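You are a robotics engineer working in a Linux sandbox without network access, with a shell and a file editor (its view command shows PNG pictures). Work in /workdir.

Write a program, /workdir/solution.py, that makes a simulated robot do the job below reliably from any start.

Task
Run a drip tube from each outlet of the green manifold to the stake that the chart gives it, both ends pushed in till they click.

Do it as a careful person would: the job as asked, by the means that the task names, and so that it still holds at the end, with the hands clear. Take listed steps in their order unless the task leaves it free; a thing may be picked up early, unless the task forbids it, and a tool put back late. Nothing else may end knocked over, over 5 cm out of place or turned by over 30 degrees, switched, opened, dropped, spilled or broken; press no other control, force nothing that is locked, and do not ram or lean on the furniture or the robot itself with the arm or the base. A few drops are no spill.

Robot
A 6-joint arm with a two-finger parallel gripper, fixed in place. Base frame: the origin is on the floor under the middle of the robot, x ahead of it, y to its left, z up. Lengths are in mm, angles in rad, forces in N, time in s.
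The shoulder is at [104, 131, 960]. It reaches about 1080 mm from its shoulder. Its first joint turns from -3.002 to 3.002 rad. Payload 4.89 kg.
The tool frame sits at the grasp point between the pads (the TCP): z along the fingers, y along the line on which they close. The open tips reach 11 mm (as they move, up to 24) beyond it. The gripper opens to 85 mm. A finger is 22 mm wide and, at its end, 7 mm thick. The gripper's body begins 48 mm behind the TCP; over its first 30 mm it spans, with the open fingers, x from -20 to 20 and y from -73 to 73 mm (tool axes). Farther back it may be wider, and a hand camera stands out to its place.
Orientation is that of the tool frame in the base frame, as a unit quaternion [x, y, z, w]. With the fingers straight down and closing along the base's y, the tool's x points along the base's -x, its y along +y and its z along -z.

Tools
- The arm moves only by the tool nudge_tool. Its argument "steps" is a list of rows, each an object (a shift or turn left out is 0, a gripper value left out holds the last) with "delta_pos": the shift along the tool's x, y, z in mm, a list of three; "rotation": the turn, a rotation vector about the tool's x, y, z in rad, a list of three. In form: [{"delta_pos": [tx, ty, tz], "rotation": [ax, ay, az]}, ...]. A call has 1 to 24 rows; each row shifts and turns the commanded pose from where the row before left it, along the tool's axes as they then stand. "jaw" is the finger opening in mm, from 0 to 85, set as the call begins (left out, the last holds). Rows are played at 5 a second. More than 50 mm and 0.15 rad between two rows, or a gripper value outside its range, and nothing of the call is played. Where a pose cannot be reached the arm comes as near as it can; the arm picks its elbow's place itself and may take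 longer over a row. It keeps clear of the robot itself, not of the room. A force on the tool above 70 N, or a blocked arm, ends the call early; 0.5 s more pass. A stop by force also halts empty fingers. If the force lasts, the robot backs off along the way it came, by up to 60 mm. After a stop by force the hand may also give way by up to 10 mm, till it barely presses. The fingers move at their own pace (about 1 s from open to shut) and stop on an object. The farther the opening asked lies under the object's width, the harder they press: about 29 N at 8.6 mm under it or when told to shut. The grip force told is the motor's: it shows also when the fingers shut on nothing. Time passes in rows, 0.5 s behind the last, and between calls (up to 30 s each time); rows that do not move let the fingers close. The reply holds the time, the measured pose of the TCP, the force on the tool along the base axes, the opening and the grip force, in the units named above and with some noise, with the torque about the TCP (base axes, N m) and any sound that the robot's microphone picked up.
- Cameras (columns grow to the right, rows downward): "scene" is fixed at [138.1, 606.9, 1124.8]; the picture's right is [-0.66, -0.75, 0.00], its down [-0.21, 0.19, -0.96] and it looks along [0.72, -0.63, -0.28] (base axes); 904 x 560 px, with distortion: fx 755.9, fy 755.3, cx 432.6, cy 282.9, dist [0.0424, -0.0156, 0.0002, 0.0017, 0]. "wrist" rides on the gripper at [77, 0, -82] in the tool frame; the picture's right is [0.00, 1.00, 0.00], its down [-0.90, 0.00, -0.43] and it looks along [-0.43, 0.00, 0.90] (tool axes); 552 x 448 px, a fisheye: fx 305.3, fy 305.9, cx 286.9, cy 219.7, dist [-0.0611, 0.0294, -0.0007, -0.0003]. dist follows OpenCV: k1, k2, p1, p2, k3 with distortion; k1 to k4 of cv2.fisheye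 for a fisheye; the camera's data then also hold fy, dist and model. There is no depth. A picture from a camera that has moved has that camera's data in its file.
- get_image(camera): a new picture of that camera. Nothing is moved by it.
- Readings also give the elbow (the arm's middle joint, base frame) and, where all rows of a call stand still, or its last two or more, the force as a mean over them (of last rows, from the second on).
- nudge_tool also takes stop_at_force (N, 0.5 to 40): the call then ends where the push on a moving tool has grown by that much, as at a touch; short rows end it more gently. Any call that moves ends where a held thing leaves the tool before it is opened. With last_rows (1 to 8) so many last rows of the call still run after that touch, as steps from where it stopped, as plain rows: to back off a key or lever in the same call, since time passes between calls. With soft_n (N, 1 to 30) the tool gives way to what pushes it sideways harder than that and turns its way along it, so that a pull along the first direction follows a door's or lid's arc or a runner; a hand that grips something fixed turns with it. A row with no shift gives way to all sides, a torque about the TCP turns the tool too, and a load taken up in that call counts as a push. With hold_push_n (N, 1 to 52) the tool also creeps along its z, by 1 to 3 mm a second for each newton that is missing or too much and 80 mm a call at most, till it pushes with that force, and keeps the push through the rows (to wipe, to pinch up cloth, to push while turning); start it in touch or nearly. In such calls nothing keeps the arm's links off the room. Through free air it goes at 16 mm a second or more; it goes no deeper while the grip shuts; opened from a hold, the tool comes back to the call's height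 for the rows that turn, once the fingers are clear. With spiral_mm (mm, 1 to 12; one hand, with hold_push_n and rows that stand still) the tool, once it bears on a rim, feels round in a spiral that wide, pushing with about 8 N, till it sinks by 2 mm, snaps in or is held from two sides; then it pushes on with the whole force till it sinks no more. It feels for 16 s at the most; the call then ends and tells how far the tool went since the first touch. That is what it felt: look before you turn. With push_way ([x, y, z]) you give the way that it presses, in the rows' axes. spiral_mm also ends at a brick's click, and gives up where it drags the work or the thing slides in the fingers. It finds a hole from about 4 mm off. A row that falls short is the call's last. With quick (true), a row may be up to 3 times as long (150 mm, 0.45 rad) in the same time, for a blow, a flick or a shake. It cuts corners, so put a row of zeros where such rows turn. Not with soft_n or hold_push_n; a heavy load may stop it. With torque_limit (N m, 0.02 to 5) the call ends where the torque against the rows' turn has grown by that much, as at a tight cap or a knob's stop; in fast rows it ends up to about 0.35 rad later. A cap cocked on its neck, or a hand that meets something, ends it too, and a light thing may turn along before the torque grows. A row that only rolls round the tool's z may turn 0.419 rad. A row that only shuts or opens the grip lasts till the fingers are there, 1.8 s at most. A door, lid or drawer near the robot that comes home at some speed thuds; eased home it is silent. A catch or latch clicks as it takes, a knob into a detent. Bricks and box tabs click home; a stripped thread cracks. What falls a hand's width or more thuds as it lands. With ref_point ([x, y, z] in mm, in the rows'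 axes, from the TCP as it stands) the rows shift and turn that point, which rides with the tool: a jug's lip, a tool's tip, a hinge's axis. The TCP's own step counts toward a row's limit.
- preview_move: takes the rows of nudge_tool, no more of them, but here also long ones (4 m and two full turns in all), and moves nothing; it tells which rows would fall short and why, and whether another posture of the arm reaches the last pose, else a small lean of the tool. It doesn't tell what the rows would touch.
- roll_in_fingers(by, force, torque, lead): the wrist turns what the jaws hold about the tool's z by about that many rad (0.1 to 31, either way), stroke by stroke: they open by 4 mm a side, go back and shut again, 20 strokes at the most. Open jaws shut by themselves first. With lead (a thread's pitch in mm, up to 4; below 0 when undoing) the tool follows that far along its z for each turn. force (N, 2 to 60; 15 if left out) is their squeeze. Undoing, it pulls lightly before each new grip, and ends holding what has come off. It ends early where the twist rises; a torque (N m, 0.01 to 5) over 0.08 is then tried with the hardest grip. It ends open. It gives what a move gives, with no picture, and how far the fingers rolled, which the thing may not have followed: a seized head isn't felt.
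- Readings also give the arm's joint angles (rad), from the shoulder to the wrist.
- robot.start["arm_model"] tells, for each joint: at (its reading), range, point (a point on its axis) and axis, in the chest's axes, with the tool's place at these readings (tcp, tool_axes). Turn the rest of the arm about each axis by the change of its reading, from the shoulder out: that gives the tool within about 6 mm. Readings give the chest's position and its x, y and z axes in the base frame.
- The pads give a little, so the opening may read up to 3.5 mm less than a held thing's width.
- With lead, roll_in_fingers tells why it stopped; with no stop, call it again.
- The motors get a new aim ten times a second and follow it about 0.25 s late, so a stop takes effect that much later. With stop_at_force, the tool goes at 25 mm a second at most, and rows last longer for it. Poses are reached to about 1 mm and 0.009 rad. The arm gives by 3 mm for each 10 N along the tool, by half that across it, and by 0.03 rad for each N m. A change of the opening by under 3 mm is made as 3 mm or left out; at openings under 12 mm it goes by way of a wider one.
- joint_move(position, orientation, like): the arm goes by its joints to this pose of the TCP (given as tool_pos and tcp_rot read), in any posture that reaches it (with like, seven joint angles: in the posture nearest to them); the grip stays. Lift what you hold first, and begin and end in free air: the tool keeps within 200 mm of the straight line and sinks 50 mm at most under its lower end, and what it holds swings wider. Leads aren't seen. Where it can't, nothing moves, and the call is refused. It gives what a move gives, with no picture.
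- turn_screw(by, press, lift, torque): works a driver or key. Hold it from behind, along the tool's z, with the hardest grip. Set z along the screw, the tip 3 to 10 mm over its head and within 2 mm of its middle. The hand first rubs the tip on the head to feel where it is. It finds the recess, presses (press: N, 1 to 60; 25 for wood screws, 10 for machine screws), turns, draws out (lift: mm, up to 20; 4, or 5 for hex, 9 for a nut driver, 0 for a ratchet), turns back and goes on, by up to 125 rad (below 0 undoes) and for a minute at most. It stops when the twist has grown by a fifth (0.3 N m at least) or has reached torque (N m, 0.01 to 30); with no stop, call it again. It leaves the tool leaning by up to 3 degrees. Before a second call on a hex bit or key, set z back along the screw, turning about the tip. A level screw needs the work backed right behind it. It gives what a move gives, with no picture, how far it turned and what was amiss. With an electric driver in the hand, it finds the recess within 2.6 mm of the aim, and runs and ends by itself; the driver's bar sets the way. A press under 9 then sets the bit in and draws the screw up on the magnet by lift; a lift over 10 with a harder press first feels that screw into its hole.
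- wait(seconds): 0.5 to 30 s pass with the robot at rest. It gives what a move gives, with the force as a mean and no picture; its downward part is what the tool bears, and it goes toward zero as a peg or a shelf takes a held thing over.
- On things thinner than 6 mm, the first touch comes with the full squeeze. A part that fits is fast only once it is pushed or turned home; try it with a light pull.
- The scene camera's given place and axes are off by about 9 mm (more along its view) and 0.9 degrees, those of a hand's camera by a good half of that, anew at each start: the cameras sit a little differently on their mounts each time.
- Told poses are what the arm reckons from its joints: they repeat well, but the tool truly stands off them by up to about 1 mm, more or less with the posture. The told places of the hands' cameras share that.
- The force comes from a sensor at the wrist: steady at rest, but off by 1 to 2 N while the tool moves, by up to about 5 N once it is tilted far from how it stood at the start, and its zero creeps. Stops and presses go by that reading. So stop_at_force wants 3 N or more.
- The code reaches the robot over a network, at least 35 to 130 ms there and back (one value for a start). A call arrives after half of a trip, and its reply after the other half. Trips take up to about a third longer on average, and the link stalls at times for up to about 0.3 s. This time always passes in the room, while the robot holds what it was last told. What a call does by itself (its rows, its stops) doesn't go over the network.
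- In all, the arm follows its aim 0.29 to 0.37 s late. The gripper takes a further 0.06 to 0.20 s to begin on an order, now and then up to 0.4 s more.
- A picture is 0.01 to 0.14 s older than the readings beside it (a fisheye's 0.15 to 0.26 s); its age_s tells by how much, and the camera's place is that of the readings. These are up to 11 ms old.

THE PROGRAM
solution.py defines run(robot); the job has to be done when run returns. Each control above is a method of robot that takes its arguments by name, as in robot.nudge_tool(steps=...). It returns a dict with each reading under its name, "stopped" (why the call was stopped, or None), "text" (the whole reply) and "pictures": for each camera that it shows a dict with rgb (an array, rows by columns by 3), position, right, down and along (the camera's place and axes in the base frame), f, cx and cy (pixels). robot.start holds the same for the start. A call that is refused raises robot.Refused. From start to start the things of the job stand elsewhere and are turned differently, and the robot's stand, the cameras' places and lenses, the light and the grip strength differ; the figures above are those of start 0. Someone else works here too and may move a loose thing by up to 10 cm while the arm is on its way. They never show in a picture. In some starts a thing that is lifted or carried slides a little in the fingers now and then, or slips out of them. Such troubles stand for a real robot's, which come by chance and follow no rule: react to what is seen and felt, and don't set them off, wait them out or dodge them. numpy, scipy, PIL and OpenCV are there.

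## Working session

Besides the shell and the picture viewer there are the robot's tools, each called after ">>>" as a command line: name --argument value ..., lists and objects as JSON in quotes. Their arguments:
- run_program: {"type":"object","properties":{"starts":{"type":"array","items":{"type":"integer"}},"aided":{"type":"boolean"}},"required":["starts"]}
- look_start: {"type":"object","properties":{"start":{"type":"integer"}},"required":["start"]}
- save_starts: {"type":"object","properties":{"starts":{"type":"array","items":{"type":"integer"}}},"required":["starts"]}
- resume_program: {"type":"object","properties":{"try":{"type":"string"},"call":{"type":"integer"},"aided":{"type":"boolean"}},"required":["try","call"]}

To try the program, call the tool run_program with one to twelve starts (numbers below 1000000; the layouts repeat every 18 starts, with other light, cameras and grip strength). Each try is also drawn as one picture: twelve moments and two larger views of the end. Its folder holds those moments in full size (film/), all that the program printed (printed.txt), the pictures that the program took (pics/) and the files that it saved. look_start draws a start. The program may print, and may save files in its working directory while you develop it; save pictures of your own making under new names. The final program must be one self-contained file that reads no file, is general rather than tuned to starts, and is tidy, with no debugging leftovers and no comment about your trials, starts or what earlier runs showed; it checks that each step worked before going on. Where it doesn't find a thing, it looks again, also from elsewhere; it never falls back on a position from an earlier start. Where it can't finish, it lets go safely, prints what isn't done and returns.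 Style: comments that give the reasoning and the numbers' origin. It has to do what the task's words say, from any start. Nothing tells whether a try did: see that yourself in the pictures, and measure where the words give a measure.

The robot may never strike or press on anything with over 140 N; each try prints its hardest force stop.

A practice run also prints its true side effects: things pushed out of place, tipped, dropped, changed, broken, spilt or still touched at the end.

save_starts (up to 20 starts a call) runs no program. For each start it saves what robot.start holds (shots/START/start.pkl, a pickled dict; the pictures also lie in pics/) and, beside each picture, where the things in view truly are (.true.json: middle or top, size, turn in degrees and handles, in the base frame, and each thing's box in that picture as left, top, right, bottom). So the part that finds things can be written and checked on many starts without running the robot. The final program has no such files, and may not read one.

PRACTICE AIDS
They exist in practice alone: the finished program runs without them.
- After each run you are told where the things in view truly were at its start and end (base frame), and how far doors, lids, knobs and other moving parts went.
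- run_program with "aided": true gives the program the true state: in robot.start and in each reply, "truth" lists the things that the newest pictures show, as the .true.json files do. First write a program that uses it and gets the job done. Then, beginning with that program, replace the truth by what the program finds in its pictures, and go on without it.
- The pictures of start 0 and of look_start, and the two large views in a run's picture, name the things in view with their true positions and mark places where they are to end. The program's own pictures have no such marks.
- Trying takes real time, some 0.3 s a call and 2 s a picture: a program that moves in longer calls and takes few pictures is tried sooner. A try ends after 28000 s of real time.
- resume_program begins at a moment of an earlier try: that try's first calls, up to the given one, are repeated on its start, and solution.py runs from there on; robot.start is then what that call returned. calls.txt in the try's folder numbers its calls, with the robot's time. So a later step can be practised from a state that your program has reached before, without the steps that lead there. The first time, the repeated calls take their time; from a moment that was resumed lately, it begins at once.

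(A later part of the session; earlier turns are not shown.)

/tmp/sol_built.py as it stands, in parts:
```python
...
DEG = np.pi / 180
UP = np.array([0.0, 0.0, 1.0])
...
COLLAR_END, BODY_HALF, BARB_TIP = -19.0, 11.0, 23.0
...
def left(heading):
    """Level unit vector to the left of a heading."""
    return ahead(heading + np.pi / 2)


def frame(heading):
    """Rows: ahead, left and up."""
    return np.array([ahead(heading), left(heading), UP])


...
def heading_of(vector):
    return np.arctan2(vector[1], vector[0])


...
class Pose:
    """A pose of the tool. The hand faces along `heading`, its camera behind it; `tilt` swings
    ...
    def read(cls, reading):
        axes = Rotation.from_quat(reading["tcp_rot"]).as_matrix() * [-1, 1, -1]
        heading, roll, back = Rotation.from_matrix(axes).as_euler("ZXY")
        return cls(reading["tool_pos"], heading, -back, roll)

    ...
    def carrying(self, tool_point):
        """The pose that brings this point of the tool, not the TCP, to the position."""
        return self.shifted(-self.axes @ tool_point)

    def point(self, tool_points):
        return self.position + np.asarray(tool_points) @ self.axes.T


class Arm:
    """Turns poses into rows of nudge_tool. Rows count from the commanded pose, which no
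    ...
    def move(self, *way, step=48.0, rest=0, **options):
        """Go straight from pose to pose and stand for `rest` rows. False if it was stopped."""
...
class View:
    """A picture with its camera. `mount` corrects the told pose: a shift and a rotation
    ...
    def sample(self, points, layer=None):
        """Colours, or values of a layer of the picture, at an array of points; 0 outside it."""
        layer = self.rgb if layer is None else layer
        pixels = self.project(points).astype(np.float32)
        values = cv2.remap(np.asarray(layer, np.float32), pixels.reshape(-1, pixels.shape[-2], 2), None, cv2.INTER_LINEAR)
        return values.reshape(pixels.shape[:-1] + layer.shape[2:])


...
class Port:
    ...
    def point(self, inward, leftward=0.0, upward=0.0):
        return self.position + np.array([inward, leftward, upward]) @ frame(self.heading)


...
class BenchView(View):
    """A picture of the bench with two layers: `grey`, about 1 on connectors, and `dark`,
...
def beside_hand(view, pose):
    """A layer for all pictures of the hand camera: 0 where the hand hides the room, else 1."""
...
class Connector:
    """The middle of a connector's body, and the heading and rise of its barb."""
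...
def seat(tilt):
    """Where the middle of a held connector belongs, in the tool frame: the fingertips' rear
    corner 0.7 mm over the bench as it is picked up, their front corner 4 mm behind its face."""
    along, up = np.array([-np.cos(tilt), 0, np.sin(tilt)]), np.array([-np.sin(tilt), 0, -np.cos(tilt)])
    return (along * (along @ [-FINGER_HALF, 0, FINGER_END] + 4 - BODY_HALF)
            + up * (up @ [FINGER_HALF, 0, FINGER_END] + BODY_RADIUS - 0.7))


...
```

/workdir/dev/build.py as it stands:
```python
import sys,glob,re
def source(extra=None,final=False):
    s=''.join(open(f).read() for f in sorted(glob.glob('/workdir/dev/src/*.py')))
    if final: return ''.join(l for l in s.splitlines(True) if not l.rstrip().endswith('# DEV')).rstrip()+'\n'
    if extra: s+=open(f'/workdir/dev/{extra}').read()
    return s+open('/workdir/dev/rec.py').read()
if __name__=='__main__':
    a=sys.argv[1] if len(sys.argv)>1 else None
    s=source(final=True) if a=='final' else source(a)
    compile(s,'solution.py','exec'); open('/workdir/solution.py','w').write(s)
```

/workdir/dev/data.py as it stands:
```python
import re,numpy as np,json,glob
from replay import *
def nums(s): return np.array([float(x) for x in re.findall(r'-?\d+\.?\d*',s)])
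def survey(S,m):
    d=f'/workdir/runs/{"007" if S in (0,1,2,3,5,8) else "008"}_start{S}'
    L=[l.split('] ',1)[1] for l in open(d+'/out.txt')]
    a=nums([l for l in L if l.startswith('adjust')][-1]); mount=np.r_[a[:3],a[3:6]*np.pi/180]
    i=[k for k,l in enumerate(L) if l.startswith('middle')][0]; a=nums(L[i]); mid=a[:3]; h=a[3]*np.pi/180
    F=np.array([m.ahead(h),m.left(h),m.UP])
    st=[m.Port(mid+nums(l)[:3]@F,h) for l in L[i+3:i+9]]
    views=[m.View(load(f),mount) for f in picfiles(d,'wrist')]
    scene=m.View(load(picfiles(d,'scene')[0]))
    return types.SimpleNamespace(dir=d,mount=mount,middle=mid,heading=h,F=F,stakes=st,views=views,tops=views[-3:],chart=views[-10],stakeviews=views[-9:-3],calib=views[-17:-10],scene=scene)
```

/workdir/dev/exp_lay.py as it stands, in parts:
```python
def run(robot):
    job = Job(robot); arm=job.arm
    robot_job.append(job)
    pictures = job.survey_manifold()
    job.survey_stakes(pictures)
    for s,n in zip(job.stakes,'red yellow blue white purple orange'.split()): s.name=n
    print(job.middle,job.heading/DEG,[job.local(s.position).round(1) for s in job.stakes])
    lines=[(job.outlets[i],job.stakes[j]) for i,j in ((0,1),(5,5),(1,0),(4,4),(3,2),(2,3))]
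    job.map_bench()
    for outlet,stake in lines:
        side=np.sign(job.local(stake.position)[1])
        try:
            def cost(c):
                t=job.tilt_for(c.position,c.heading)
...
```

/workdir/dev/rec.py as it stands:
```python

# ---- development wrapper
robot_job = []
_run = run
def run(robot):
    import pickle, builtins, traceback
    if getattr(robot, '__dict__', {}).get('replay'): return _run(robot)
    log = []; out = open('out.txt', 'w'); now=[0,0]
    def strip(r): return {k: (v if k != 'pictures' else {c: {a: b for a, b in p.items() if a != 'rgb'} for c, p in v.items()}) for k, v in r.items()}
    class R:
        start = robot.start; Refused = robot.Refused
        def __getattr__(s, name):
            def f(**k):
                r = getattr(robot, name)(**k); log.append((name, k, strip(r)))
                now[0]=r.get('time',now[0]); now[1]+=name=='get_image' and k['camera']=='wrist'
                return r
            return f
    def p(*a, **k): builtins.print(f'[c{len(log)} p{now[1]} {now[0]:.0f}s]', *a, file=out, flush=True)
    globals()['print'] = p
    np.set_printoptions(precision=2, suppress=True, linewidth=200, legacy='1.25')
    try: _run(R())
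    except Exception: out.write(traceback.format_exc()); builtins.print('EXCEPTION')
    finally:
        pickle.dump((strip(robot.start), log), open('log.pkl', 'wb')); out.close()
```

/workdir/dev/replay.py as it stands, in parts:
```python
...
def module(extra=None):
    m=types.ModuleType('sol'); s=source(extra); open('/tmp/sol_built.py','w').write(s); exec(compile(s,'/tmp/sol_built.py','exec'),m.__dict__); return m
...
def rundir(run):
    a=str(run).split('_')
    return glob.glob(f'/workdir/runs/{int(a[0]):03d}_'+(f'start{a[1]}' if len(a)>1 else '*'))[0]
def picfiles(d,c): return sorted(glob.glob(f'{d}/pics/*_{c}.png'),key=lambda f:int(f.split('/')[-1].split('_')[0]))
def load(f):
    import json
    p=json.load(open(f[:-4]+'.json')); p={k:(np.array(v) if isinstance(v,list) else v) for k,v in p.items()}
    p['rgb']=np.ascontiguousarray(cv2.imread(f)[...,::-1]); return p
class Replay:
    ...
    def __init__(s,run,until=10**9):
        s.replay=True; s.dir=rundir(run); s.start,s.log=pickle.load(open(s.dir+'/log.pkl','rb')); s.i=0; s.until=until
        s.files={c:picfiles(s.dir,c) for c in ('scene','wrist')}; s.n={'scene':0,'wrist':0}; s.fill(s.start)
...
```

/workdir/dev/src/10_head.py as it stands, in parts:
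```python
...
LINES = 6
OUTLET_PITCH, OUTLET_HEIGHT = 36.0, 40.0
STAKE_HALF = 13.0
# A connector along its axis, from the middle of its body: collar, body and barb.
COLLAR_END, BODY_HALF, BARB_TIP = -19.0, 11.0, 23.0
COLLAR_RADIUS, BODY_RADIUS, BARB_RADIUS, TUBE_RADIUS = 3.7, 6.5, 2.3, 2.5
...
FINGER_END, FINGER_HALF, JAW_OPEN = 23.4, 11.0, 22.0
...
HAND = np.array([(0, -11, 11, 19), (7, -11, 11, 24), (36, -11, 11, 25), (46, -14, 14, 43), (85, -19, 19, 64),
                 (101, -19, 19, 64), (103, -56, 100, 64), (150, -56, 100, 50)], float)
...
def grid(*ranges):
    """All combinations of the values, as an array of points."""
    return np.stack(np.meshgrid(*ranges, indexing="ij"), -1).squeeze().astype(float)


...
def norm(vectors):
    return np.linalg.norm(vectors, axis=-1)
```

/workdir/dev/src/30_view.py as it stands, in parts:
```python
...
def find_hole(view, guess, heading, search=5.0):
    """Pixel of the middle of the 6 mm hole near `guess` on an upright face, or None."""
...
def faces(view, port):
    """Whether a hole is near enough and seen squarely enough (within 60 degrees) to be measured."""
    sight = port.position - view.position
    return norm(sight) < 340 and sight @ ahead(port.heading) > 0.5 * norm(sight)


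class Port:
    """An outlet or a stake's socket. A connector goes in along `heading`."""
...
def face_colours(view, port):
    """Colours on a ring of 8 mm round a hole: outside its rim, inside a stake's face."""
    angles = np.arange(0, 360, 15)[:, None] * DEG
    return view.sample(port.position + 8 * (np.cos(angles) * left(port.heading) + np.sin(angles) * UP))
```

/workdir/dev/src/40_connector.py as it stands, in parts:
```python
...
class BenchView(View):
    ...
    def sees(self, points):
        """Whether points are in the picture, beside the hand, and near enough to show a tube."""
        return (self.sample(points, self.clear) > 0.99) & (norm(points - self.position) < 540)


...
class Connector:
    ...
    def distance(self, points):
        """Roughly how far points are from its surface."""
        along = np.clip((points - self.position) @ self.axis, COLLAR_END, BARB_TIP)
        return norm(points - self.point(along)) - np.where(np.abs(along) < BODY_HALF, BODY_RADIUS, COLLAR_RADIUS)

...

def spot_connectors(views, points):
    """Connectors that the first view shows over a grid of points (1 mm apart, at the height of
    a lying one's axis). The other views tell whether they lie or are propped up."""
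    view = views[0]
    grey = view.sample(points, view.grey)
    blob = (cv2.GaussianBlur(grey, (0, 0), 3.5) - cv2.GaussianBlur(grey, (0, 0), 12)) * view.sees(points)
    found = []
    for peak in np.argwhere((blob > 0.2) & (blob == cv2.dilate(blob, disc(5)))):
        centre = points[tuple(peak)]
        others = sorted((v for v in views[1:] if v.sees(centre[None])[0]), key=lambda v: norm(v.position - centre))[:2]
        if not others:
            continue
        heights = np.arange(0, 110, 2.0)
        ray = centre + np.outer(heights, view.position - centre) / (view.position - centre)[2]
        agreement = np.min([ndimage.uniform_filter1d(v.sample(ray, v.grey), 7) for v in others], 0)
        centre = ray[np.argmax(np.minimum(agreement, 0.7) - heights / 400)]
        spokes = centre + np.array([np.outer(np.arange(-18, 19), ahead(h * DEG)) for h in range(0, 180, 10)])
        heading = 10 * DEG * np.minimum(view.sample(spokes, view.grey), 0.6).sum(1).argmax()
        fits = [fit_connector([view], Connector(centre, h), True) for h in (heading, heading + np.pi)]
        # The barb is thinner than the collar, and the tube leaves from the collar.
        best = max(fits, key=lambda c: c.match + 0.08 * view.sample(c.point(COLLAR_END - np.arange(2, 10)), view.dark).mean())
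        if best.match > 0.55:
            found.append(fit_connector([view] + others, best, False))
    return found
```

View /tmp/a.png

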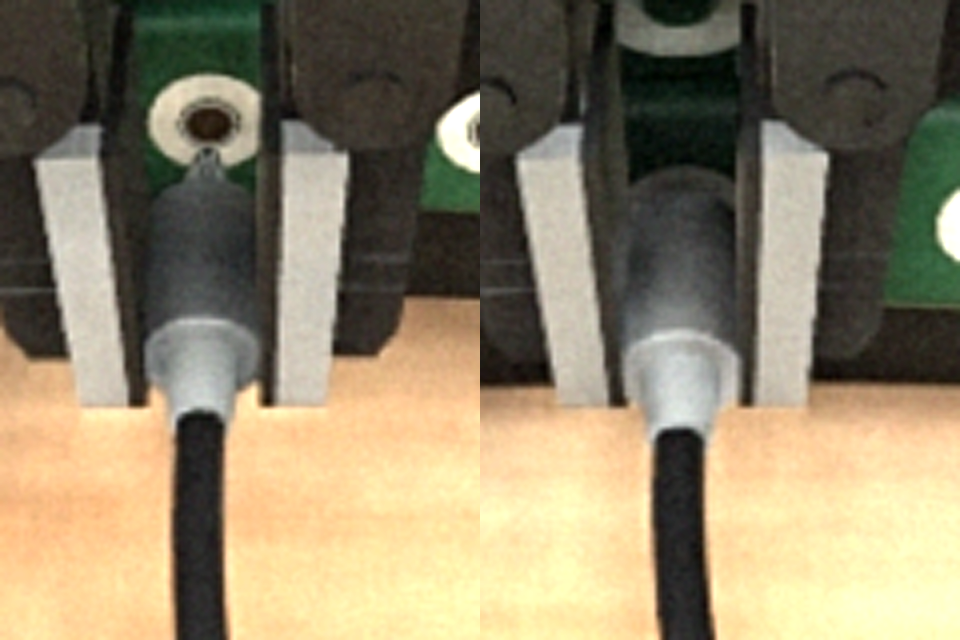

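```bash
cd /workdir/dev; cat > exp_probe.py <<'E'
def run(robot):
    arm=Arm(robot); p0=arm.aim; F=frame(p0.heading)
    tip=seat(p0.tilt)+BARB_TIP*np.array([-np.cos(p0.tilt),0,np.sin(p0.tilt)])+[0,0,.8]
    hole=p0.point(tip)+7*F[0]
    off=np.array([0,-0.1,-0.5])
    def pose(d,roll=0): return Pose(hole+(off+[d,0,0])@F,p0.heading,p0.tilt,roll*DEG).carrying(tip)
    arm.move(pose(-7),rest=6); z=arm.force; t0=np.array(arm.reading['wrist_torque'])
    def pic():
        v=View(robot.get_image(camera='wrist')['pictures']['wrist'])
        a=np.arange(-10,6,.25); pts=arm.pose.point(tip)+np.outer(a-42,F[0])+2.5*UP
        print('  collar',a[np.gradient(ndimage.gaussian_filter1d(v.sample(pts).max(-1),2)).argmax()])
    def go(name,*way,**k):
        arm.heard=''
        arm.move(*way,rest=3,**k); p=F@(arm.pose.point(tip)-hole); f=F@(arm.force-z)
        print(name,p.round(1),f.round(1),(F@(arm.reading['wrist_torque']-t0)).round(2),arm.heard)
        if p[0]>4: off[1:]+=np.clip(0.1*f[1:],-.3,.3)
        return p[0],-f[0]
    def out():
        for d in range(10,-3,-2):
            if go(f'pull{d}',pose(d))[0]<5: break
        go('out',pose(-7),step=3); pic()
    pic()
    # twisting up to the jump, plain after it
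    go('push',pose(8),step=2)
    for d in np.arange(8,26,1.):
        p,f=go(f'tw{d}',pose(d,12),pose(d,-12),pose(d))
        if p>10 or arm.heard: break
    pic()
    for d in np.arange(d,26,1.):
        if arm.heard or f>33: break
        p,f=go(f'plain{d}',pose(d))
    pic(); out()
    go('push',pose(8),step=2)
    for d in np.arange(9,26,1):
        p,f=go(f'plain{d}',pose(d))
        if arm.heard or f>36: break
    pic(); out()
    go('push',pose(8),step=2)
    for d in np.arange(7,22,.7):
        p,f=go(f'TW{d:.1f}',pose(d,24),pose(d,-24),pose(d))
        if arm.heard or f>20: break
    pic(); out()
E
python3 build.py exp_probe.py
```

```text
(no output)
```

>>> resume_program --try "011_start2" --call 390

```text
start 2: the program ran to its end; ended at 849 s after 85 calls; force stops 0; side effects: none; picture: runs/015_start2/film.png
truly, at the start (base frame, mm): drip tube middle [643.0, -141.0, 735.0]; tube connector middle [624.0, 87.0, 737.0], turned -172.0 degrees; tube connector middle [675.0, -370.0, 737.0], turned 2.0 degrees; drip tube middle [631.0, -57.0, 734.0]; tube connector middle [574.0, 162.0, 737.0], turned -170.0 degrees; tube connector middle [619.0, -283.0, 737.0], turned 147.0 degrees; drip tube middle [729.0, -147.0, 735.0]; tube connector middle [668.0, 73.0, 737.0], turned -141.0 degrees; tube connector middle [738.0, -374.0, 737.0], turned -4.0 degrees; drip tube middle [715.0, 21.0, 734.0]; tube connector middle [721.0, 252.0, 737.0], turned 35.0 degrees; tube connector middle [710.0, -210.0, 737.0], turned 82.0 degrees; drip tube middle [741.0, -35.0, 736.0]; tube connector middle [768.0, 193.0, 737.0], turned 172.0 degrees; tube connector middle [761.0, -261.0, 737.0], turned 13.0 degrees; drip tube middle [761.0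, 50.0, 735.0]
truly, at the end (base frame, mm): drip tube middle [728.0, -258.0, 773.0]; tube connector middle [816.0, -384.0, 832.0], turned 92.0 degrees; tube connector middle [835.0, -130.0, 770.0], turned 90.0 degrees; drip tube middle [746.0, 160.0, 798.0]; tube connector middle [842.0, 296.0, 832.0], turned -82.0 degrees; tube connector middle [846.0, 14.0, 770.0], turned -102.0 degrees; drip tube middle [737.0, -142.0, 734.0]; tube connector middle [721.0, 88.0, 737.0], turned 5.0 degrees; tube connector middle [740.0, -372.0, 737.0], turned 157.0 degrees; drip tube middle [761.0, -77.0, 790.0]; tube connector middle [852.0, -256.0, 808.0], turned -158.0 degrees; tube connector middle [848.0, 50.0, 770.0], turned -127.0 degrees; drip tube middle [744.0, -36.0, 735.0]; tube connector middle [769.0, 193.0, 737.0], turned 171.0 degrees; tube connector middle [759.0, -263.0, 737.0], turned 13.0 degrees; drip tube middle [760.0, 53.0, 735.0]
```

```bash
cd /workdir/runs; sed -E 's/^\[[^]]*\] //; s/  +/ /g' 015_start2/out.txt
```

```text
 collar -5.0
push [ 8.8 -0.1 -0. ] [-0.6 0.3 -0.7] [-0.07 -0.11 -0.01] 
tw8.0 [ 8.4 -0.5 0.5] [-0.2 0.7 -0.2] [-0.08 -0.02 -0.01] 
tw9.0 [ 9.7 0.2 -0.2] [-0.2 0.7 -0.6] [-0.1 -0.01 -0.01] 
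tw10.0 [10.4 -0.4 -0.5] [-0. 1. -0.5] [-0.12 -0.01 -0.02] 
 collar -6.75
plain10.0 [10.4 -0.4 -0.5] [-0. 0.8 -0.5] [-0.12 0.02 -0.01] 
plain11.0 [10.4 -0.4 -0.5] [-0. 0.8 -0.5] [-0.12 0.02 -0.01] 
plain12.0 [12.2 0.6 -1.4] [-0.3 0.7 -0.1] [-0.11 -0.05 -0.01] 
plain13.0 [13.2 0.8 -1.4] [-0.3 0.4 0.1] [-0.06 -0.02 -0.01] 
plain14.0 [14.5 0.2 -1.4] [-0.5 0.6 0.2] [-0.1 -0.06 -0.01] 
plain15.0 [15.4 0.8 -0.6] [-0.4 0.8 -0.3] [-0.14 -0.04 -0.02] 
plain16.0 [15.4 0.8 -0.6] [-0.4 0.9 -0.4] [-0.17 -0.05 -0.02] 
plain17.0 [17. 0.2 -1.1] [-0.1 0.7 -0.6] [-0.12 -0.05 -0.01] 
plain18.0 [17.8 0.8 -1.1] [-0.5 0.8 -0.1] [-0.15 -0.09 -0.01] 
plain19.0 [18.8 1.2 -1.1] [-0.5 0.9 0. ] [-0.14 -0.09 -0.01] 
plain20.0 [20.2 0.6 -1.1] [-0.7 0.7 0.2] [-0.11 -0.09 -0.01] 
plain21.0 [21.1 1. -1. ] [-0.7 0.9 -0.3] [-0.15 -0.12 -0.01] 
plain22.0 [21.7 1.3 -0.7] [-0.8 0.8 -0.2] [-0.11 -0.12 0. ] 
plain23.0 [22.8 1.6 -0.8] [-0.6 0.1 -0. ] [-0.02 -0.09 -0.01] 
plain24.0 [24.4 1.2 -1. ] [-0.2 0.3 -0.6] [-0.06 0.01 0. ] 
plain25.0 [25.1 1.4 -0.9] [-0.2 0.1 -0.5] [-0.06 -0.06 -0.01] 
 collar 3.25
pull10 [10.3 1.2 -1. ] [-0.4 0.3 -0.2] [-0.04 -0.04 -0.01] 
pull8 [ 8. 1.4 -1.2] [ 0.1 0.5 -0.2] [-0.04 0.02 -0.01] 
pull6 [ 5.9 0.6 -1.1] [ 0.1 0.5 -0.3] [-0.07 0. -0.01] 
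pull4 [ 4.3 1.1 -1.4] [ 0.4 0.5 -0.2] [-0.09 0.07 0. ] 
out [-7.4 1.4 -1.6] [ 0.3 0.5 -0.3] [-0.08 0.04 -0.01] 
 collar -3.75
push [ 8. 1. -1.7] [-0.4 0.2 -0.2] [-0.03 -0.07 -0.02] 
plain9 [ 8.8 1.2 -0.6] [-0.6 0. -0.3] [-0.02 -0.08 -0.01] 
plain10 [ 9.8 1.8 -1.6] [-0.6 0.2 0. ] [-0.08 -0.11 -0.01] 
plain11 [10.9 1.1 -1.8] [-0.3 0.5 0.1] [-0.11 -0.02 -0.02] 
plain12 [10.9 1.1 -1.8] [-0.3 0.4 0.1] [-0.12 -0.04 -0.02] 
plain13 [13.2 1.2 -1.3] [-0.2 0.5 -0.2] [-0.07 -0.04 -0.01] 
plain14 [14.2 1.7 -1.3] [-0.6 0.7 -0.4] [-0.11 -0.1 -0.01] 
plain15 [14.2 1.7 -1.3] [-0.6 0.7 -0.4] [-0.11 -0.08 -0.02] 
plain16 [16.5 1.1 -1.1] [-0.5 0.7 -0.3] [-0.14 -0.06 -0.02] 
plain17 [16.5 1.1 -1. ] [-0.5 0.7 -0.3] [-0.11 -0.07 -0.01] 
plain18 [17.4 1.7 -1. ] [-0.2 -0. -0.2] [-0.04 -0.01 -0.02] 
plain19 [19.3 2.3 -1.2] [-0.6 -0.1 -0.5] [ 0.02 -0.11 -0.01] 
plain20 [19.7 1.4 -1.1] [-0.3 0.2 -0.3] [-0.02 -0.04 -0.01] 
plain21 [20.6 1.9 -1.8] [-0.4 0.4 -0. ] [-0.11 -0.07 -0.01] 
plain22 [21.6 1.9 -2. ] [-0.3 0.7 -0.2] [-0.11 -0.06 -0.01] 
plain23 [22.6 1.4 -2. ] [-0.7 0.9 -0.1] [-0.15 -0.09 -0.01] 
plain24 [24.6 2.2 -1.6] [-0.7 0.2 0. ] [-0.02 -0.09 -0.01] 
plain25 [24.6 2.2 -1.6] [-0.7 0.1 0. ] [-0.05 -0.11 -0.01] 
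 collar 4.0
pull10 [ 9.9 1.9 -1.3] [ 0.2 0.4 -0.4] [-0.1 0.04 -0.01] 
pull8 [ 8.6 2.6 -1.2] [ 0.1 0.2 -0.4] [-0.02 -0.01 -0.01] 
pull6 [ 5.5 2.4 -2. ] [ 0.3 0.1 -0.2] [-0.01 0.08 0. ] 
pull4 [ 4.7 2. -1.3] [ 0.3 0.1 -0.2] [-0.03 0.04 -0.01] 
out [-6.8 2.1 -2. ] [-0.1 0.3 -0.5] [-0.02 -0.01 -0.01] 
 collar -4.25
push [ 7.5 2.4 -1.1] [-0.4 0.3 -0.5] [-0.07 -0.04 -0.01] 
TW7.0 [ 7.3 2.4 -1.2] [-0. 1.2 -0.2] [-0.14 0.02 -0.01] 
TW7.7 [ 8.1 3. -0.9] [-0.1 1.2 -0.4] [-0.12 0.02 -0.01] 
TW8.4 [ 8.4 2.6 -1.2] [-0.4 1. -0.5] [-0.13 -0.04 -0.01] 
TW9.1 [ 9.4 3.1 -1.3] [-0.1 1. -0.5] [-0.06 -0.03 -0.01] 
TW9.8 [10.2 3.4 -1.4] [-0.4 0.9 -0.4] [-0.12 -0.04 -0.02] 
TW10.5 [10.5 3.5 -1.5] [-0.3 1.1 -0.6] [-0.13 -0.03 -0.01] 
TW11.2 [11. 3.5 -1.9] [ 0. 0.8 -0.4] [-0.05 0.04 -0.01] 
TW11.9 [12.2 3.6 -1.4] [-0.1 1.2 -0.7] [-0.14 0.01 -0.02] 
TW12.6 [12.6 4. -1.7] [-0.3 1.2 -0.3] [-0.15 -0.05 -0.03] 
TW13.3 [13.5 4.1 -1.9] [-0.4 1.3 -0.3] [-0.14 -0.06 -0.02] 
TW14.0 [13.7 3.8 -1.7] [-0.2 1.2 -0.2] [-0.13 -0.03 -0.01] 
TW14.7 [14.2 4.2 -1.9] [-0.1 1. -0.6] [-0.1 -0.02 -0.01] 
TW15.4 [15.2 3.9 -1.5] [-0.6 1.5 -0.4] [-0.18 -0.1 -0.01] 
TW16.1 [16. 4.9 -1.6] [-0.4 1. -0.6] [-0.09 -0.1 -0.01] 
TW16.8 [17.3 4.9 -1.8] [-0.4 1.3 -0.7] [-0.17 -0.06 -0.01] 
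TW17.5 [17.7 5. -2.3] [-0.3 1.6 -0.4] [-0.21 -0.04 -0.01] 
TW18.2 [18.4 4.8 -1.7] [-0.6 1.4 -0.3] [-0.17 -0.14 -0.02] 
TW18.9 [18.3 5. -1.5] [-0.1 1. -0.7] [-0.11 -0.04 -0.01] 
TW19.6 [19.5 5. -1.9] [-0.4 0.9 -0.4] [-0.1 -0.08 -0.02] 
TW20.3 [20.5 5.2 -2.5] [-0.2 1. -0.4] [-0.13 0. -0.01] 
TW21.0 [20.6 5.6 -1.9] [-0.4 1.1 -0.4] [-0.17 -0.06 0. ] 
TW21.7 [22. 5.6 -2.5] [-0.6 1.1 -0.6] [-0.13 -0.1 -0.02] 
 collar 5.0
pull10 [10.5 5.6 -2.6] [-0.2 0.6 -0.5] [-0.1 0. -0.02] 
pull8 [ 8. 5.8 -2.8] [ 0.1 0.4 -0.2] [-0.07 -0.01 -0.01] 
pull6 [ 6.2 5. -2.8] [-0.2 0.6 -0.4] [-0.13 -0.02 -0.01] 
pull4 [ 4.1 5.3 -2.5] [ 0.4 1. -0.3] [-0.17 0.07 -0.01] 
out [-7. 4.7 -2.7] [ 0.1 0.4 -0.3] [-0.03 0.03 -0.02] 
 collar -4.0
```

>>> resume_program --try "011_start2" --call 391

```text
start 2: the program ran to its end; ended at 811 s after 70 calls; force stops 0; side effects: dl tube2 a is still touched; picture: runs/016_start2/film.png
truly, at the start (base frame, mm): drip tube middle [643.0, -141.0, 735.0]; tube connector middle [624.0, 87.0, 737.0], turned -172.0 degrees; tube connector middle [675.0, -370.0, 737.0], turned 2.0 degrees; drip tube middle [631.0, -57.0, 734.0]; tube connector middle [574.0, 162.0, 737.0], turned -170.0 degrees; tube connector middle [619.0, -283.0, 737.0], turned 147.0 degrees; drip tube middle [729.0, -147.0, 735.0]; tube connector middle [668.0, 73.0, 737.0], turned -141.0 degrees; tube connector middle [738.0, -374.0, 737.0], turned -4.0 degrees; drip tube middle [715.0, 21.0, 734.0]; tube connector middle [721.0, 252.0, 737.0], turned 35.0 degrees; tube connector middle [710.0, -210.0, 737.0], turned 82.0 degrees; drip tube middle [741.0, -35.0, 736.0]; tube connector middle [768.0, 193.0, 737.0], turned 172.0 degrees; tube connector middle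 [761.0, -261.0, 737.0], turned 13.0 degrees; drip tube middle [761.0, 50.0, 735.0]
truly, at the end (base frame, mm): drip tube middle [731.0, -258.0, 767.0]; tube connector middle [816.0, -384.0, 832.0], turned 91.0 degrees; tube connector middle [835.0, -130.0, 770.0], turned 90.0 degrees; drip tube middle [747.0, 159.0, 788.0]; tube connector middle [842.0, 296.0, 832.0], turned -81.0 degrees; tube connector middle [846.0, 14.0, 770.0], turned -116.0 degrees; drip tube middle [654.0, -131.0, 743.0]; tube connector middle [826.0, -20.0, 770.0], turned 96.0 degrees; tube connector middle [555.0, -331.0, 737.0], turned 161.0 degrees; drip tube middle [719.0, -73.0, 751.0]; tube connector middle [709.0, -288.0, 738.0], turned 139.0 degrees; tube connector middle [848.0, 50.0, 770.0], turned -116.0 degrees; drip tube middle [747.0, -36.0, 734.0]; tube connector middle [768.0, 194.0, 737.0], turned 157.0 degrees; tube connector middle [759.0, -265.0, 737.0], turned 24.0 degrees; drip tube middle [760.0, 53.0, 735.0]
```

```bash
cd /workdir/runs; sed -E 's/^\[[^]]*\] //; s/  +/ /g; s/\[ /[/g' 016_start2/out.txt | awk '{print}' | cut -c1-70
```

```text
 collar 0.0
push [5.6 -0.3 -0.2] [-10.3 1.3 4.5] [-0. 0.06 0.01] 
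tw8.0 [6.2 -0.2 -0.4] [-7.1 1.5 2.4] [-0.04 0.07 0.01] 
tw9.0 [6.5 -0.1 -0.4] [-7.5 0.6 2.4] [-0.03 0.16 -0.02] 
tw10.0 [6.9 -0.4 -0.3] [-11.7 1.5 3.7] [-0.03 0.15 0.01] 
tw11.0 [7.3 -0.4 -0.3] [-13.1 0.9 2.9] [-0.01 0.27 -0.01] 
tw12.0 [7.8 -0. -0.4] [-14.8 1.1 2. ] [0.05 0.29 0. ] 
tw13.0 [8.2 -0. -0.4] [-16.7 0.2 1.7] [-0.03 0.37 -0.02] 
tw14.0 [8.8 0. -0.5] [-18.2 0.9 2.6] [0.06 0.26 0.02] 
tw15.0 [10.5 0. -0.4] [-15.4 1. -0.1] [-0.04 0.38 -0.01] 
 collar -9.25
plain15.0 [10.5 0. -0.5] [-16.6 0.2 1.7] [-0.04 0.36 -0.02] 
plain16.0 [10.5 0. -0.5] [-16.6 0.2 1.6] [-0.06 0.36 -0.03] 
plain17.0 [10.6 0.1 -0.5] [-20.8 1.1 2.6] [-0.05 0.4 -0.01] 
plain18.0 [10.5 0.1 -0.5] [-23.2 0.4 1.2] [-0.04 0.46 -0.02] 
plain19.0 [10.6 0. -0.6] [-26.3 -0.5 1.6] [-0.05 0.55 -0.04] 
plain20.0 [12.3 -0.2 -0.5] [-26.6 0.4 1.3] [-0.03 0.39 0.01] snap
 collar -9.0
pull10 [12.3 -0.1 -0.3] [7.1 0.6 -5.4] [-0.06 0.15 0.01] 
pull8 [12.1 -0.1 -0.2] [11.7 1.4 -4.9] [-0.02 0.07 0.03] 
pull6 [12.1 -0. -0.2] [18.5 1.2 -6.3] [-0. -0.12 0. ] 
pull4 [12.1 -0. -0.1] [25.5 1.2 -8. ] [-0.03 -0.21 0. ] 
pull2 [11.9 -0. -0.1] [29.9 0.2 -8.9] [-0.05 -0.25 -0.02] 
pull0 [0.7 0. 0.2] [21.1 0.6 -5.1] [0.08 0.07 -0.02] pop
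out [-6.4 -0. 0.5] [0.5 -0.1 -0.1] [0.07 0.11 -0.02] 
 collar -1.75
push [5.9 -0.2 -0.3] [-10.5 -0.1 0.7] [-0.06 0.23 -0.04] 
plain9 [6. -0.2 -0.4] [-13. -1. 1.3] [-0.05 0.25 -0.06] 
plain10 [6.4 0.1 -0.2] [-15.6 -0.2 2. ] [-0.05 0.26 -0.04] 
plain11 [6.4 0.1 -0.2] [-17.2 -0.1 2.2] [-0.1 0.3 -0.04] 
plain12 [6.4 0.1 -0.3] [-20.1 -0.8 2.7] [-0.07 0.33 -0.06] 
plain13 [7. -0. -0.3] [-22.3 -0.1 1.4] [-0.02 0.43 -0.03] 
plain14 [7. -0. -0.3] [-24.2 -0. 1.4] [-0.04 0.46 -0.03] 
plain15 [7.2 -0. -0.2] [-27. -0.7 1.9] [-0.04 0.49 -0.05] 
plain16 [8.4 -0.3 -0.1] [-27.4 -0.2 1.8] [-0.08 0.48 -0.04] 
plain17 [8.5 -0.2 -0.1] [-27.3 -0.7 1.8] [-0.08 0.5 -0.05] 
plain18 [8.5 -0.2 -0.2] [-31. 0.2 2.7] [-0.06 0.5 -0.03] 
plain19 [8.5 -0.2 -0.3] [-33.8 -0.6 3.1] [-0.07 0.59 -0.05] 
plain20 [10.8 -0.1 -0.4] [-35.9 0.5 1.5] [-0.04 0.64 -0.02] snap
 collar -8.0
pull10 [12.3 -0.2 0. ] [7.1 -0.2 -8.2] [0.02 0.09 -0.01] 
pull8 [12.2 -0.1 0. ] [11.8 0.6 -7.9] [0.04 0.02 0. ] 
pull6 [12.3 -0.1 0.1] [18.9 0.5 -9.2] [0.01 -0.04 0. ] 
pull4 [12.1 -0.1 0.1] [25.7 0.4 -10.8] [0.03 -0.13 0. ] 
pull2 [12.1 -0.1 0.2] [29.1 1.3 -11.5] [0.06 -0.21 0.02] 
pull0 [1.7 -0.3 -0.1] [20.7 0.5 -7.1] [0.05 0.12 -0.01] pop
out [-6.4 0. 1.6] [0.1 0.1 -0.1] [0.02 0.08 -0.01] 
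 collar 5.0
push [5.6 -0.2 0.3] [-10.2 -0.3 -1.6] [-0.01 0.18 -0.03] 
TW7.0 [6.4 0.1 0.1] [-4.2 -0. -2. ] [-0.11 0.28 -0.05] 
TW7.7 [6.7 0.1 0.1] [-6.5 -0.3 -0.6] [-0.07 0.15 -0.04] 
TW8.4 [7. 0.2 0.1] [-7.4 -0.3 0. ] [-0.07 0.12 -0.06] 
TW9.1 [7.1 -0.1 -0. ] [-9.2 -1.1 0.2] [-0.13 0.26 -0.09] 
TW9.8 [7.5 -0.1 0. ] [-10.4 -0.5 0.8] [-0.09 0.28 -0.05] 
TW10.5 [8. -0. -0.1] [-11.8 -1.2 0.6] [-0.09 0.31 -0.08] 
TW11.2 [8.3 0. -0.1] [-12.7 -1.4 1. ] [-0.09 0.29 -0.07] 
TW11.9 [8.5 0. 0.1] [-13.2 -1.8 0.4] [-0.05 0.25 -0.07] 
TW12.6 [9.5 -0.1 -0.1] [-11.3 -1.4 0.4] [-0.1 0.27 -0.08] 
TW13.3 [10.7 0. -0. ] [-9.4 -2.3 -0.1] [-0.02 0.35 -0.08] 
TW14.0 [11.8 0.1 0. ] [-9.4 -1.6 0.2] [-0.02 0.21 -0.05] snap
 collar -9.0
pull10 [11.8 -0. 0.2] [3.5 -1.5 -4. ] [-0.01 0.05 -0.05] 
pull8 [11.8 0.1 0.2] [8.8 -2.1 -3.1] [-0.06 -0.03 -0.07] 
pull6 [11.8 -0. 0.2] [14.7 -0.5 -4.2] [-0.04 -0.14 -0.03] 
pull4 [11.6 -0.1 0.1] [21.5 -0.5 -5.9] [-0.01 -0.23 -0.03] 
pull2 [11.5 -0.1 0.1] [29. -0.6 -7.6] [-0.05 -0.31 -0.03] 
pull0 [4. -0.3 -0.1] [23.1 -0.1 -4.8] [-0. -0.11 -0.05] 
out [-5.5 -0. -0.3] [-0. 0.3 -0.3] [0.02 0.06 -0.02] pop
 collar 3.0
```

```bash
cd /workdir/dev; cp -r src src_old; cat >> src/30_view.py <<'E'

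def tint(colours):
    """Colours without their brightness."""
    return colours / (np.sum(colours, -1, keepdims=True) + 1e-6)


def read_chart(view, middle, heading):
    """The swatches' tints for outlets 1 to 6, or None. The chart's rows run from the top, and
    in each a line leads from the number to a swatch, whose middle is 0.8 rows past its end."""
    sheet = middle + grid(180, range(330, -330, -1), range(300, -80, -1)).swapaxes(0, 1) @ frame(heading)
    rgb = cv2.GaussianBlur(view.sample(sheet), (0, 0), 2, sigmaY=0.7)
    light = rgb.max(2)
    ink = light < 0.8 * cv2.morphologyEx(light, cv2.MORPH_CLOSE, np.ones((11, 1)))
    labels, _ = ndimage.label(ink, np.ones((3, 3)))
    strokes = []
    for label, box in enumerate(ndimage.find_objects(labels), 1):
        y, x = (np.argwhere(labels[box] == label) + [box[0].start, box[1].start]).T
        if np.ptp(x) > 50:
            line = np.polyfit(x, y, 1)
            if np.std(y - np.polyval(line, x)) < 2.2:
                strokes.append([(end, np.polyval(line, end)) for end in (x.min(), x.max())])
    strokes = np.array(sorted(strokes, key=lambda stroke: stroke[1][1]))
    for first, last in itertools.combinations(strokes, 2):
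        pitch = norm(last[1] - first[1]) / (LINES - 1)
        gaps = norm(np.linspace(first, last, LINES)[:, None] - strokes).max(-1)
        if gaps.min(1).max() < 0.25 * pitch:
            starts, ends = strokes[gaps.argmin(1)].swapaxes(0, 1)
            spots = ends + 0.8 * pitch * (ends - starts) / norm(ends - starts)[:, None]
            return tint(np.array([cv2.getRectSubPix(rgb, (7, 7), tuple(spot)).mean((0, 1)) for spot in spots]))
    return None

E
cat > src/50_bench.py <<'E'

# ---------------------------------------------------------------------------- the bench

class Bench:
    """The bench and what stands on it. Its own coordinates run toward the manifold, to the
    left and up, from the point under the middle of the outlets."""

    def __init__(self, outlets):
        self.outlets, self.stakes = outlets, []
        self.middle = np.mean([outlet.position for outlet in outlets], 0)
        self.heading = outlets[0].heading
        self.top = self.middle[2] - OUTLET_HEIGHT
        self.edge = None

    def place(self, local):
        return [*self.middle[:2], self.top] + np.asarray(local, float) @ frame(self.heading)

    def local(self, points):
        return (points - self.place([0, 0, 0])) @ frame(self.heading).T

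    def side(self, port):
        return 1 if self.local(port.position)[1] > 0 else -1

    def planter(self, side):
        return [stake for stake in self.stakes if self.side(stake) == side]

    def find_edge(self, views):
        """The front edge runs along the manifold, where the colour changes most in all views."""
        depths = np.arange(-450, -180)
        points = self.place(grid(depths, range(-400, 400, 8), 0))
        changes = []
        for view in views:
            colours, seen = view.sample(points), view.sees(points)
            changes.append(norm(colours[4:] - colours[:-4]).clip(0, 40) * seen[4:] * seen[:-4])
        self.edge = depths[2 + ndimage.uniform_filter1d(np.sum(changes, (0, 2)), 5).argmax()]

    def room(self, points):
        """Distance of points from the manifold, planters, stakes, plants and seated connectors.
        Each is a box, given from a port as (inward, left, up) and measured in pictures."""
        manifold = Port(self.middle, self.heading)
        boxes = [(manifold, (0, -115, -60), (60, 115, 14)), (manifold, (9, -115, -60), (200, 115, 47))]
        for stake in self.stakes:
            boxes += [(stake, (-20, -42, -120), (90, 42, -26)), (stake, (0, -14, -30), (26, 14, 14)),
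                      (stake, (20, -36, -30), (80, 36, 14))]
        boxes += [(port, (-32, -7, -7), (0, 7, 7)) for port in self.outlets + self.stakes if port.plugged]
        distances = []
        for port, low, high in boxes:
            local = (points - port.position) @ frame(port.heading).T
            distances.append(np.maximum(low - local, local - high).max(-1))
        return np.min(distances, 0)

    def hand_room(self, pose):
        """The hand's least distance from those things. Only its fingertips may touch the bench."""
        heights = np.arange(0, HAND[-1, 0], 5)
        front, rear, span = (np.interp(heights, HAND[:, 0], column) for column in HAND.T[1:])
        across, along = grid(np.linspace(0, 1, 7), np.linspace(-1, 1, 11)).reshape(-1, 2).T[..., None]
        hand = np.stack(np.broadcast_arrays(front + across * (rear - front), along * span, FINGER_END - heights), -1)
        upper = self.local(pose.point(hand[:, heights > 30]))
        return min(self.room(pose.point(hand)).min(), np.maximum(self.edge - upper[..., 0], upper[..., 2]).min())


class Snapshot:
    """The loose connectors and the tubes, as some views of the bench show them."""

    def __init__(self, bench, views):
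        self.bench, self.views = bench, views
        found = []
        for view in views:
            middle = int(bench.local(view.position)[1])
            points = bench.place(grid(range(-520, 70), range(middle - 280, middle + 280), BODY_RADIUS))
            found += spot_connectors([view] + [other for other in views if other is not view], points, self.possible)
        self.loose = []
        for connector in sorted(found, key=lambda c: -c.match):
            if (connector.match > 0.55 and self.possible(connector.position + 5 * UP)
                    and all(norm(connector.position - other.position) > 9 for other in self.loose)):
                self.loose.append(connector)

    def possible(self, points):
        """Whether a connector can be there: on the bench, propped up, or hanging over the edge."""
        depth, _, height = self.bench.local(points).T
        return ((height > BODY_RADIUS - 1) | (depth < self.bench.edge)) & (height < 130) & (self.bench.room(points) > 2)

    def darkness(self, points):
        """The views' dark layers at an array of points, masked where a view doesn't see them."""
        return np.ma.masked_array([view.sample(points, view.dark) for view in self.views],
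                                  [~view.sees(points) for view in self.views])

    def taken(self, points, besides=None):
        """Whether a tube (dark in every view) or a connector is at each point."""
        taken = self.darkness(points).min(0).filled(0) > 0.5
        for other in self.loose:
            if besides is None or norm(other.position - besides.position) > 6:
                taken |= other.distance(points) < 0
        return taken

    def crowding(self, connector):
        """The area, in mm2, of other things where the fingers come down beside a connector, or
        over it: a tube that passes there would be caught between the fingers."""
        local = grid(np.arange(-17, 10, 2), np.arange(-21, 22, 2), np.arange(-4, 80, 3))
        own = (np.abs(local[..., 1]) < 8) & (local[..., 2] < 12)
        return 4 * (self.taken(connector.position + local @ frame(connector.heading), connector) & ~own).any(-1).sum()

    def trace(self, connector, candidates):
        """How badly each candidate fits as the far end of a connector's tube.

        A beam of paths grows from the collar, paying for each step off the dark and for each
        bend. Where tubes run side by side it splits, and the tube's length decides."""
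        stride = 8.0
        bends = grid((-40, -22, -10, 0, 10, 22, 40), (-11, 0, 11)).reshape(-1, 2) * DEG
        points, costs = connector.point(COLLAR_END)[None], np.zeros(1)
        angles = np.array([[connector.heading + np.pi, -connector.pitch]])
        misfits = np.full(len(candidates), np.inf)
        for length in np.arange(stride, 1.1 * TUBE_LENGTH, stride):
            angles = angles[:, None] + bends
            heading, pitch = np.moveaxis(angles, -1, 0)
            ways = np.stack([np.cos(pitch) * np.cos(heading), np.cos(pitch) * np.sin(heading), np.sin(pitch)], -1)
            points = points[:, None] + stride * ways
            local = self.bench.local(points)
            landed = (local[..., 2] < TUBE_RADIUS) & (local[..., 0] > self.bench.edge)
            points[landed, 2], angles[landed, 1] = self.bench.top + TUBE_RADIUS, 0
            costs = costs[:, None] + 1 - self.darkness(points).mean(0).filled(0.6) + 1.2 * norm(bends) ** 2
            order = np.argsort(costs, None)[:6000]
            points, angles, ways, costs = (a.reshape(-1, *a.shape[2:])[order] for a in (points, angles, ways, costs))
            cells = np.round(np.c_[points, angles] / [3, 3, 5, 0.25, 0.3]) @ 1000.0 ** np.arange(5)
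            kept = np.sort(np.unique(cells, return_index=True)[1])[:700]
            points, angles, ways, costs = points[kept], angles[kept], ways[kept], costs[kept]
            if length > 0.88 * TUBE_LENGTH:
                arrivals = [np.min(costs + (norm(points - c.point(COLLAR_END)) / 7) ** 2 + 2 * norm(ways - c.axis) ** 2)
                            for c in candidates]
                misfits = np.minimum(misfits, np.add(arrivals, ((length - TUBE_LENGTH) / 18) ** 2))
        return misfits

E
python3 - <<'E'
import re
s=open('/workdir/dev/src/40_connector.py').read()
s=s.replace('''def spot_connectors(views, points):
    """Connectors that the first view shows over a grid of points (1 mm apart, at the height of
    a lying one's axis). The other views tell whether they lie or are propped up."""''','''def spot_connectors(views, points, possible):
    """Connectors that the first view shows over a grid of points (1 mm apart, at the height of
    a lying one's axis). The other views tell at which of the `possible` heights they are."""''')
s=s.replace("heights = np.arange(0, 110, 2.0)","heights = np.arange(-170, 110, 2.0)")
s=s.replace("centre = ray[np.argmax(np.minimum(agreement, 0.7) - heights / 400)]","centre = ray[np.argmax(np.minimum(agreement, 0.7) * possible(ray) - np.abs(heights) / 600)]")
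open('/workdir/dev/src/40_connector.py','w').write(s)
s=open('/workdir/dev/src/10_head.py').read()
s=s.replace("STAKE_HALF = 13.0\n","STAKE_HALF = 13.0\nTUBE_LENGTH = 428.0\n")
open('/workdir/dev/src/10_head.py','w').write(s)
E
cat > t_chart.py <<'E'
from data import *
m=module('exp_lay.py')
for S in range(18):
    d=survey(S,m); sw=m.read_chart(d.chart,d.middle,d.heading)
    st=[]
    for s in d.stakes:
        st.append(m.tint(np.median(np.concatenate([m.face_colours(v,s) for v in d.stakeviews if m.faces(v,s) and m.find_hole(v,s.position,s.heading,3) is not None]),0)))
    if sw is None: print(S,None); continue
    D=m.norm(sw[:,None]-np.array(st)); i,j=m.linear_sum_assignment(D); E=D.copy(); E[i,j]=9
    print(S,j,D[i,j],E.min().round(2))
E
python3 t_chart.py
```

```text
0 [1 0 3 2 4 5] [0.04 0.05 0.01 0.01 0.01 0.02] 0.11
1 [1 0 3 2 4 5] [0.04 0.07 0.01 0.02 0.01 0.03] 0.12
2 [1 0 3 2 4 5] [0.02 0.01 0.01 0.02 0.02 0.02] 0.12
3 [1 0 3 2 4 5] [0.08 0.09 0.01 0.03 0.02 0.06] 0.1
4 None
5 [1 0 3 2 4 5] [0.08 0.12 0.02 0.03 0.02 0.08] 0.14
6 [1 0 3 2 4 5] [0.07 0.15 0.01 0.02 0.03 0.08] 0.13
7 [1 0 3 2 4 5] [0.05 0.05 0.01 0.01 0.01 0.04] 0.09
8 [1 0 3 2 4 5] [0.03 0.07 0.   0.02 0.02 0.04] 0.11
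9 [1 0 3 2 4 5] [0.07 0.1  0.01 0.02 0.02 0.05] 0.12
10 None
11 None
12 [1 0 3 2 4 5] [0.06 0.09 0.01 0.01 0.02 0.05] 0.11
13 [1 0 3 2 4 5] [0.05 0.09 0.01 0.02 0.01 0.05] 0.11
14 [1 0 3 2 4 5] [0.07 0.11 0.01 0.   0.02 0.08] 0.11
15 [1 0 3 2 4 5] [0.07 0.11 0.01 0.03 0.02 0.1 ] 0.12
16 [1 0 3 2 4 5] [0.08 0.13 0.   0.04 0.02 0.08] 0.13
17 [1 0 3 2 4 5] [0.1  0.13 0.01 0.04 0.03 0.07] 0.14
```

```bash
cd /workdir/dev; cat > t_map.py <<'E'
from data import *
import time,sys
m=module('exp_lay.py')
def maps(run):
    d=rundir(run); L=open(d+'/out.txt').read().splitlines(); fs=picfiles(d,'wrist')
    a=nums([l for l in L if '] adjust' in l][-1].split('] ',1)[1]); mount=np.r_[a[:3],a[3:6]*np.pi/180]
    a=nums(L[4].split('] ',1)[1]); mid,h=a[:3],a[3]*np.pi/180
    b=m.Bench([m.Port(mid+v*m.left(h),h) for v in np.linspace(90,-90,6)]); b.stakes=[m.Port(b.place(p),h) for p in a[4:22].reshape(6,3)]
    for row in (b.stakes[:3],b.stakes[3:]):
        for s in row: s.heading=m.heading_of(row[0].position-row[-1].position)-np.pi/2
    start,log=pickle.load(open(d+'/log.pkl','rb')); clear=None
    wood=b.place(m.grid(range(-290,-40,10),range(-550,550,10),0))
    names='red yellow blue white purple orange'.split()
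    for l in L:
        if '] plug' in l:
            w=l.split('] plug ')[1].split(); (b.outlets[int(w[1])-1] if w[0]=='outlet' else b.stakes[names.index(w[0])]).plugged=True
        if '] map' in l:
            c,p=nums(l.split(']')[0])[:2].astype(int); pics=[load(f) for f in fs[p-4:p+1]]
            if clear is None: clear=m.beside_hand(m.View(pics[-1],mount),m.Pose.read(log[c-2][2]))
            yield p,b,[m.BenchView(q,mount,wood,clear) for q in pics]
if __name__=='__main__':
  for run in sys.argv[1:]:
    for k,(p,b,views) in enumerate(maps(run)):
        t=time.time(); b.find_edge(views); s=m.Snapshot(b,views); t1=time.time()
        ports=[q for q in b.outlets+b.stakes if q.plugged]
        seated=[m.Connector(q.point(-11),q.heading) for q in ports]; allc=s.loose+seated
        nm=[str(tuple(b.local(c.position).round().astype(int))).replace(' ','') for c in s.loose]+[('o%d'%(b.outlets.index(q)+1) if q in b.outlets else 'RYBWPO'[b.stakes.index(q)]) for q in ports]
        out=[]
        for i,c in enumerate(allc):
            if (k==0 and b.local(c.position)[1]>0) or nm[i][0]=='o':
                f=s.trace(c,allc); o=np.argsort(f); out.append(f'{nm[i]}>{nm[o[0]]} {f[o[0]]:.1f}/{f[o[1]]:.0f}')
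        print(run,p,b.edge,len(s.loose),f'{t1-t:.1f}s {(time.time()-t1)/max(1,len(out)):.1f}s','; '.join(out),flush=True)
E
python3 t_map.py 11_0 > /tmp/o1 & python3 t_map.py 11_17 > /tmp/o2; wait; cat /tmp/o1 /tmp/o2
```

```text
11_0 21 -200 12 4.1s 0.6s (-59,264,7)>(-62,-194,7) 3.3/38; (-134,285,7)>(-117,-172,7) 1.8/14; (-181,144,7)>(-225,-312,9) 2.8/146; (-122,381,8)>(-25,-35,7) 3.2/376; (-119,191,7)>(-86,-264,7) 2.3/26; (-197,253,7)>(-277,-193,9) 2.2/119
11_0 33 -201 12 4.4s 0.6s o1>(-231,414,9) 2.6/268
11_0 45 -197 11 4.3s 0.6s o1>Y 2.9/296
11_0 57 -196 9 3.8s 0.6s o1>Y 3.3/343; o6>(-260,-406,15) 2.3/67
11_0 69 -201 9 3.8s 0.6s o1>Y 3.0/347; o6>O 2.9/223
11_0 81 -309 8 3.8s 0.6s o1>Y 3.0/469; o2>(-232,372,9) 2.8/145; o6>O 2.6/218
11_0 93 -196 8 3.5s 0.6s o1>Y 3.0/4; o2>R 2.8/4; o6>O 2.5/207
11_0 102 -309 13 5.3s 0.6s o1>(-59,196,103) 3.3/4; o2>(-109,248,103) 3.0/4; o6>O 2.6/281
11_0 114 -309 15 5.3s 0.6s o1>(-58,197,103) 3.6/4; o2>(-109,247,102) 3.2/3; o4>(-257,279,9) 2.5/3; o6>O 2.8/269
11_0 125 -309 12 4.7s 0.6s o1>(-57,197,103) 3.7/4; o2>(-109,247,103) 3.2/4; o4>(-109,247,103) 3.2/9; o6>O 2.8/283
11_0 136 -308 15 10.9s 0.6s o1>(-211,-30,106) 84.8/92; o2>(-207,-36,118) 84.7/87; o4>(-207,-36,118) 49.6/116; o6>(-212,-44,106) 24.2/29
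11_17 21 -308 11 7.1s 0.6s (-107,329,8)>(-38,-124,8) 2.4/54; (-196,228,8)>(-25,-192,8) 1.5/4; (-166,250,8)>(-185,-207,8) 1.9/2; (-77,176,8)>(-122,-279,8) 1.8/5; (-175,131,7)>(-179,-310,8) 2.4/5
11_17 33 -308 10 6.5s 0.6s o1>(-234,411,9) 1.8/326
11_17 44 -183 10 6.0s 0.6s o1>(-137,431,7) 1.7/348
11_17 55 -183 11 5.5s 0.6s o1>(-137,431,7) 2.0/348
11_17 66 -183 13 6.4s 0.6s o1>(-137,431,7) 1.9/127
11_17 78 -308 14 6.0s 0.6s o1>(-236,259,13) 2.2/5; o5>(-231,-374,10) 2.0/60
11_17 90 -308 12 5.4s 0.6s o1>(-236,259,13) 2.1/5; o5>P 1.8/297
11_17 102 -308 10 4.9s 0.6s o1>(-254,375,9) 3.1/9; o4>(-228,310,8) 1.8/23; o5>P 1.7/310
11_17 114 -308 9 5.8s 0.6s o1>(-254,375,10) 3.3/161; o4>B 2.2/30; o5>P 1.7/297
11_17 126 -308 11 5.6s 0.6s o1>(-255,379,9) 3.9/262; o3>(-223,-292,9) 2.1/3; o4>B 2.1/2; o5>P 1.9/584
11_17 138 -308 9 5.5s 0.6s o1>(-255,379,9) 4.2/262; o3>W 2.8/3; o4>B 2.3/3; o5>P 2.0/65
```

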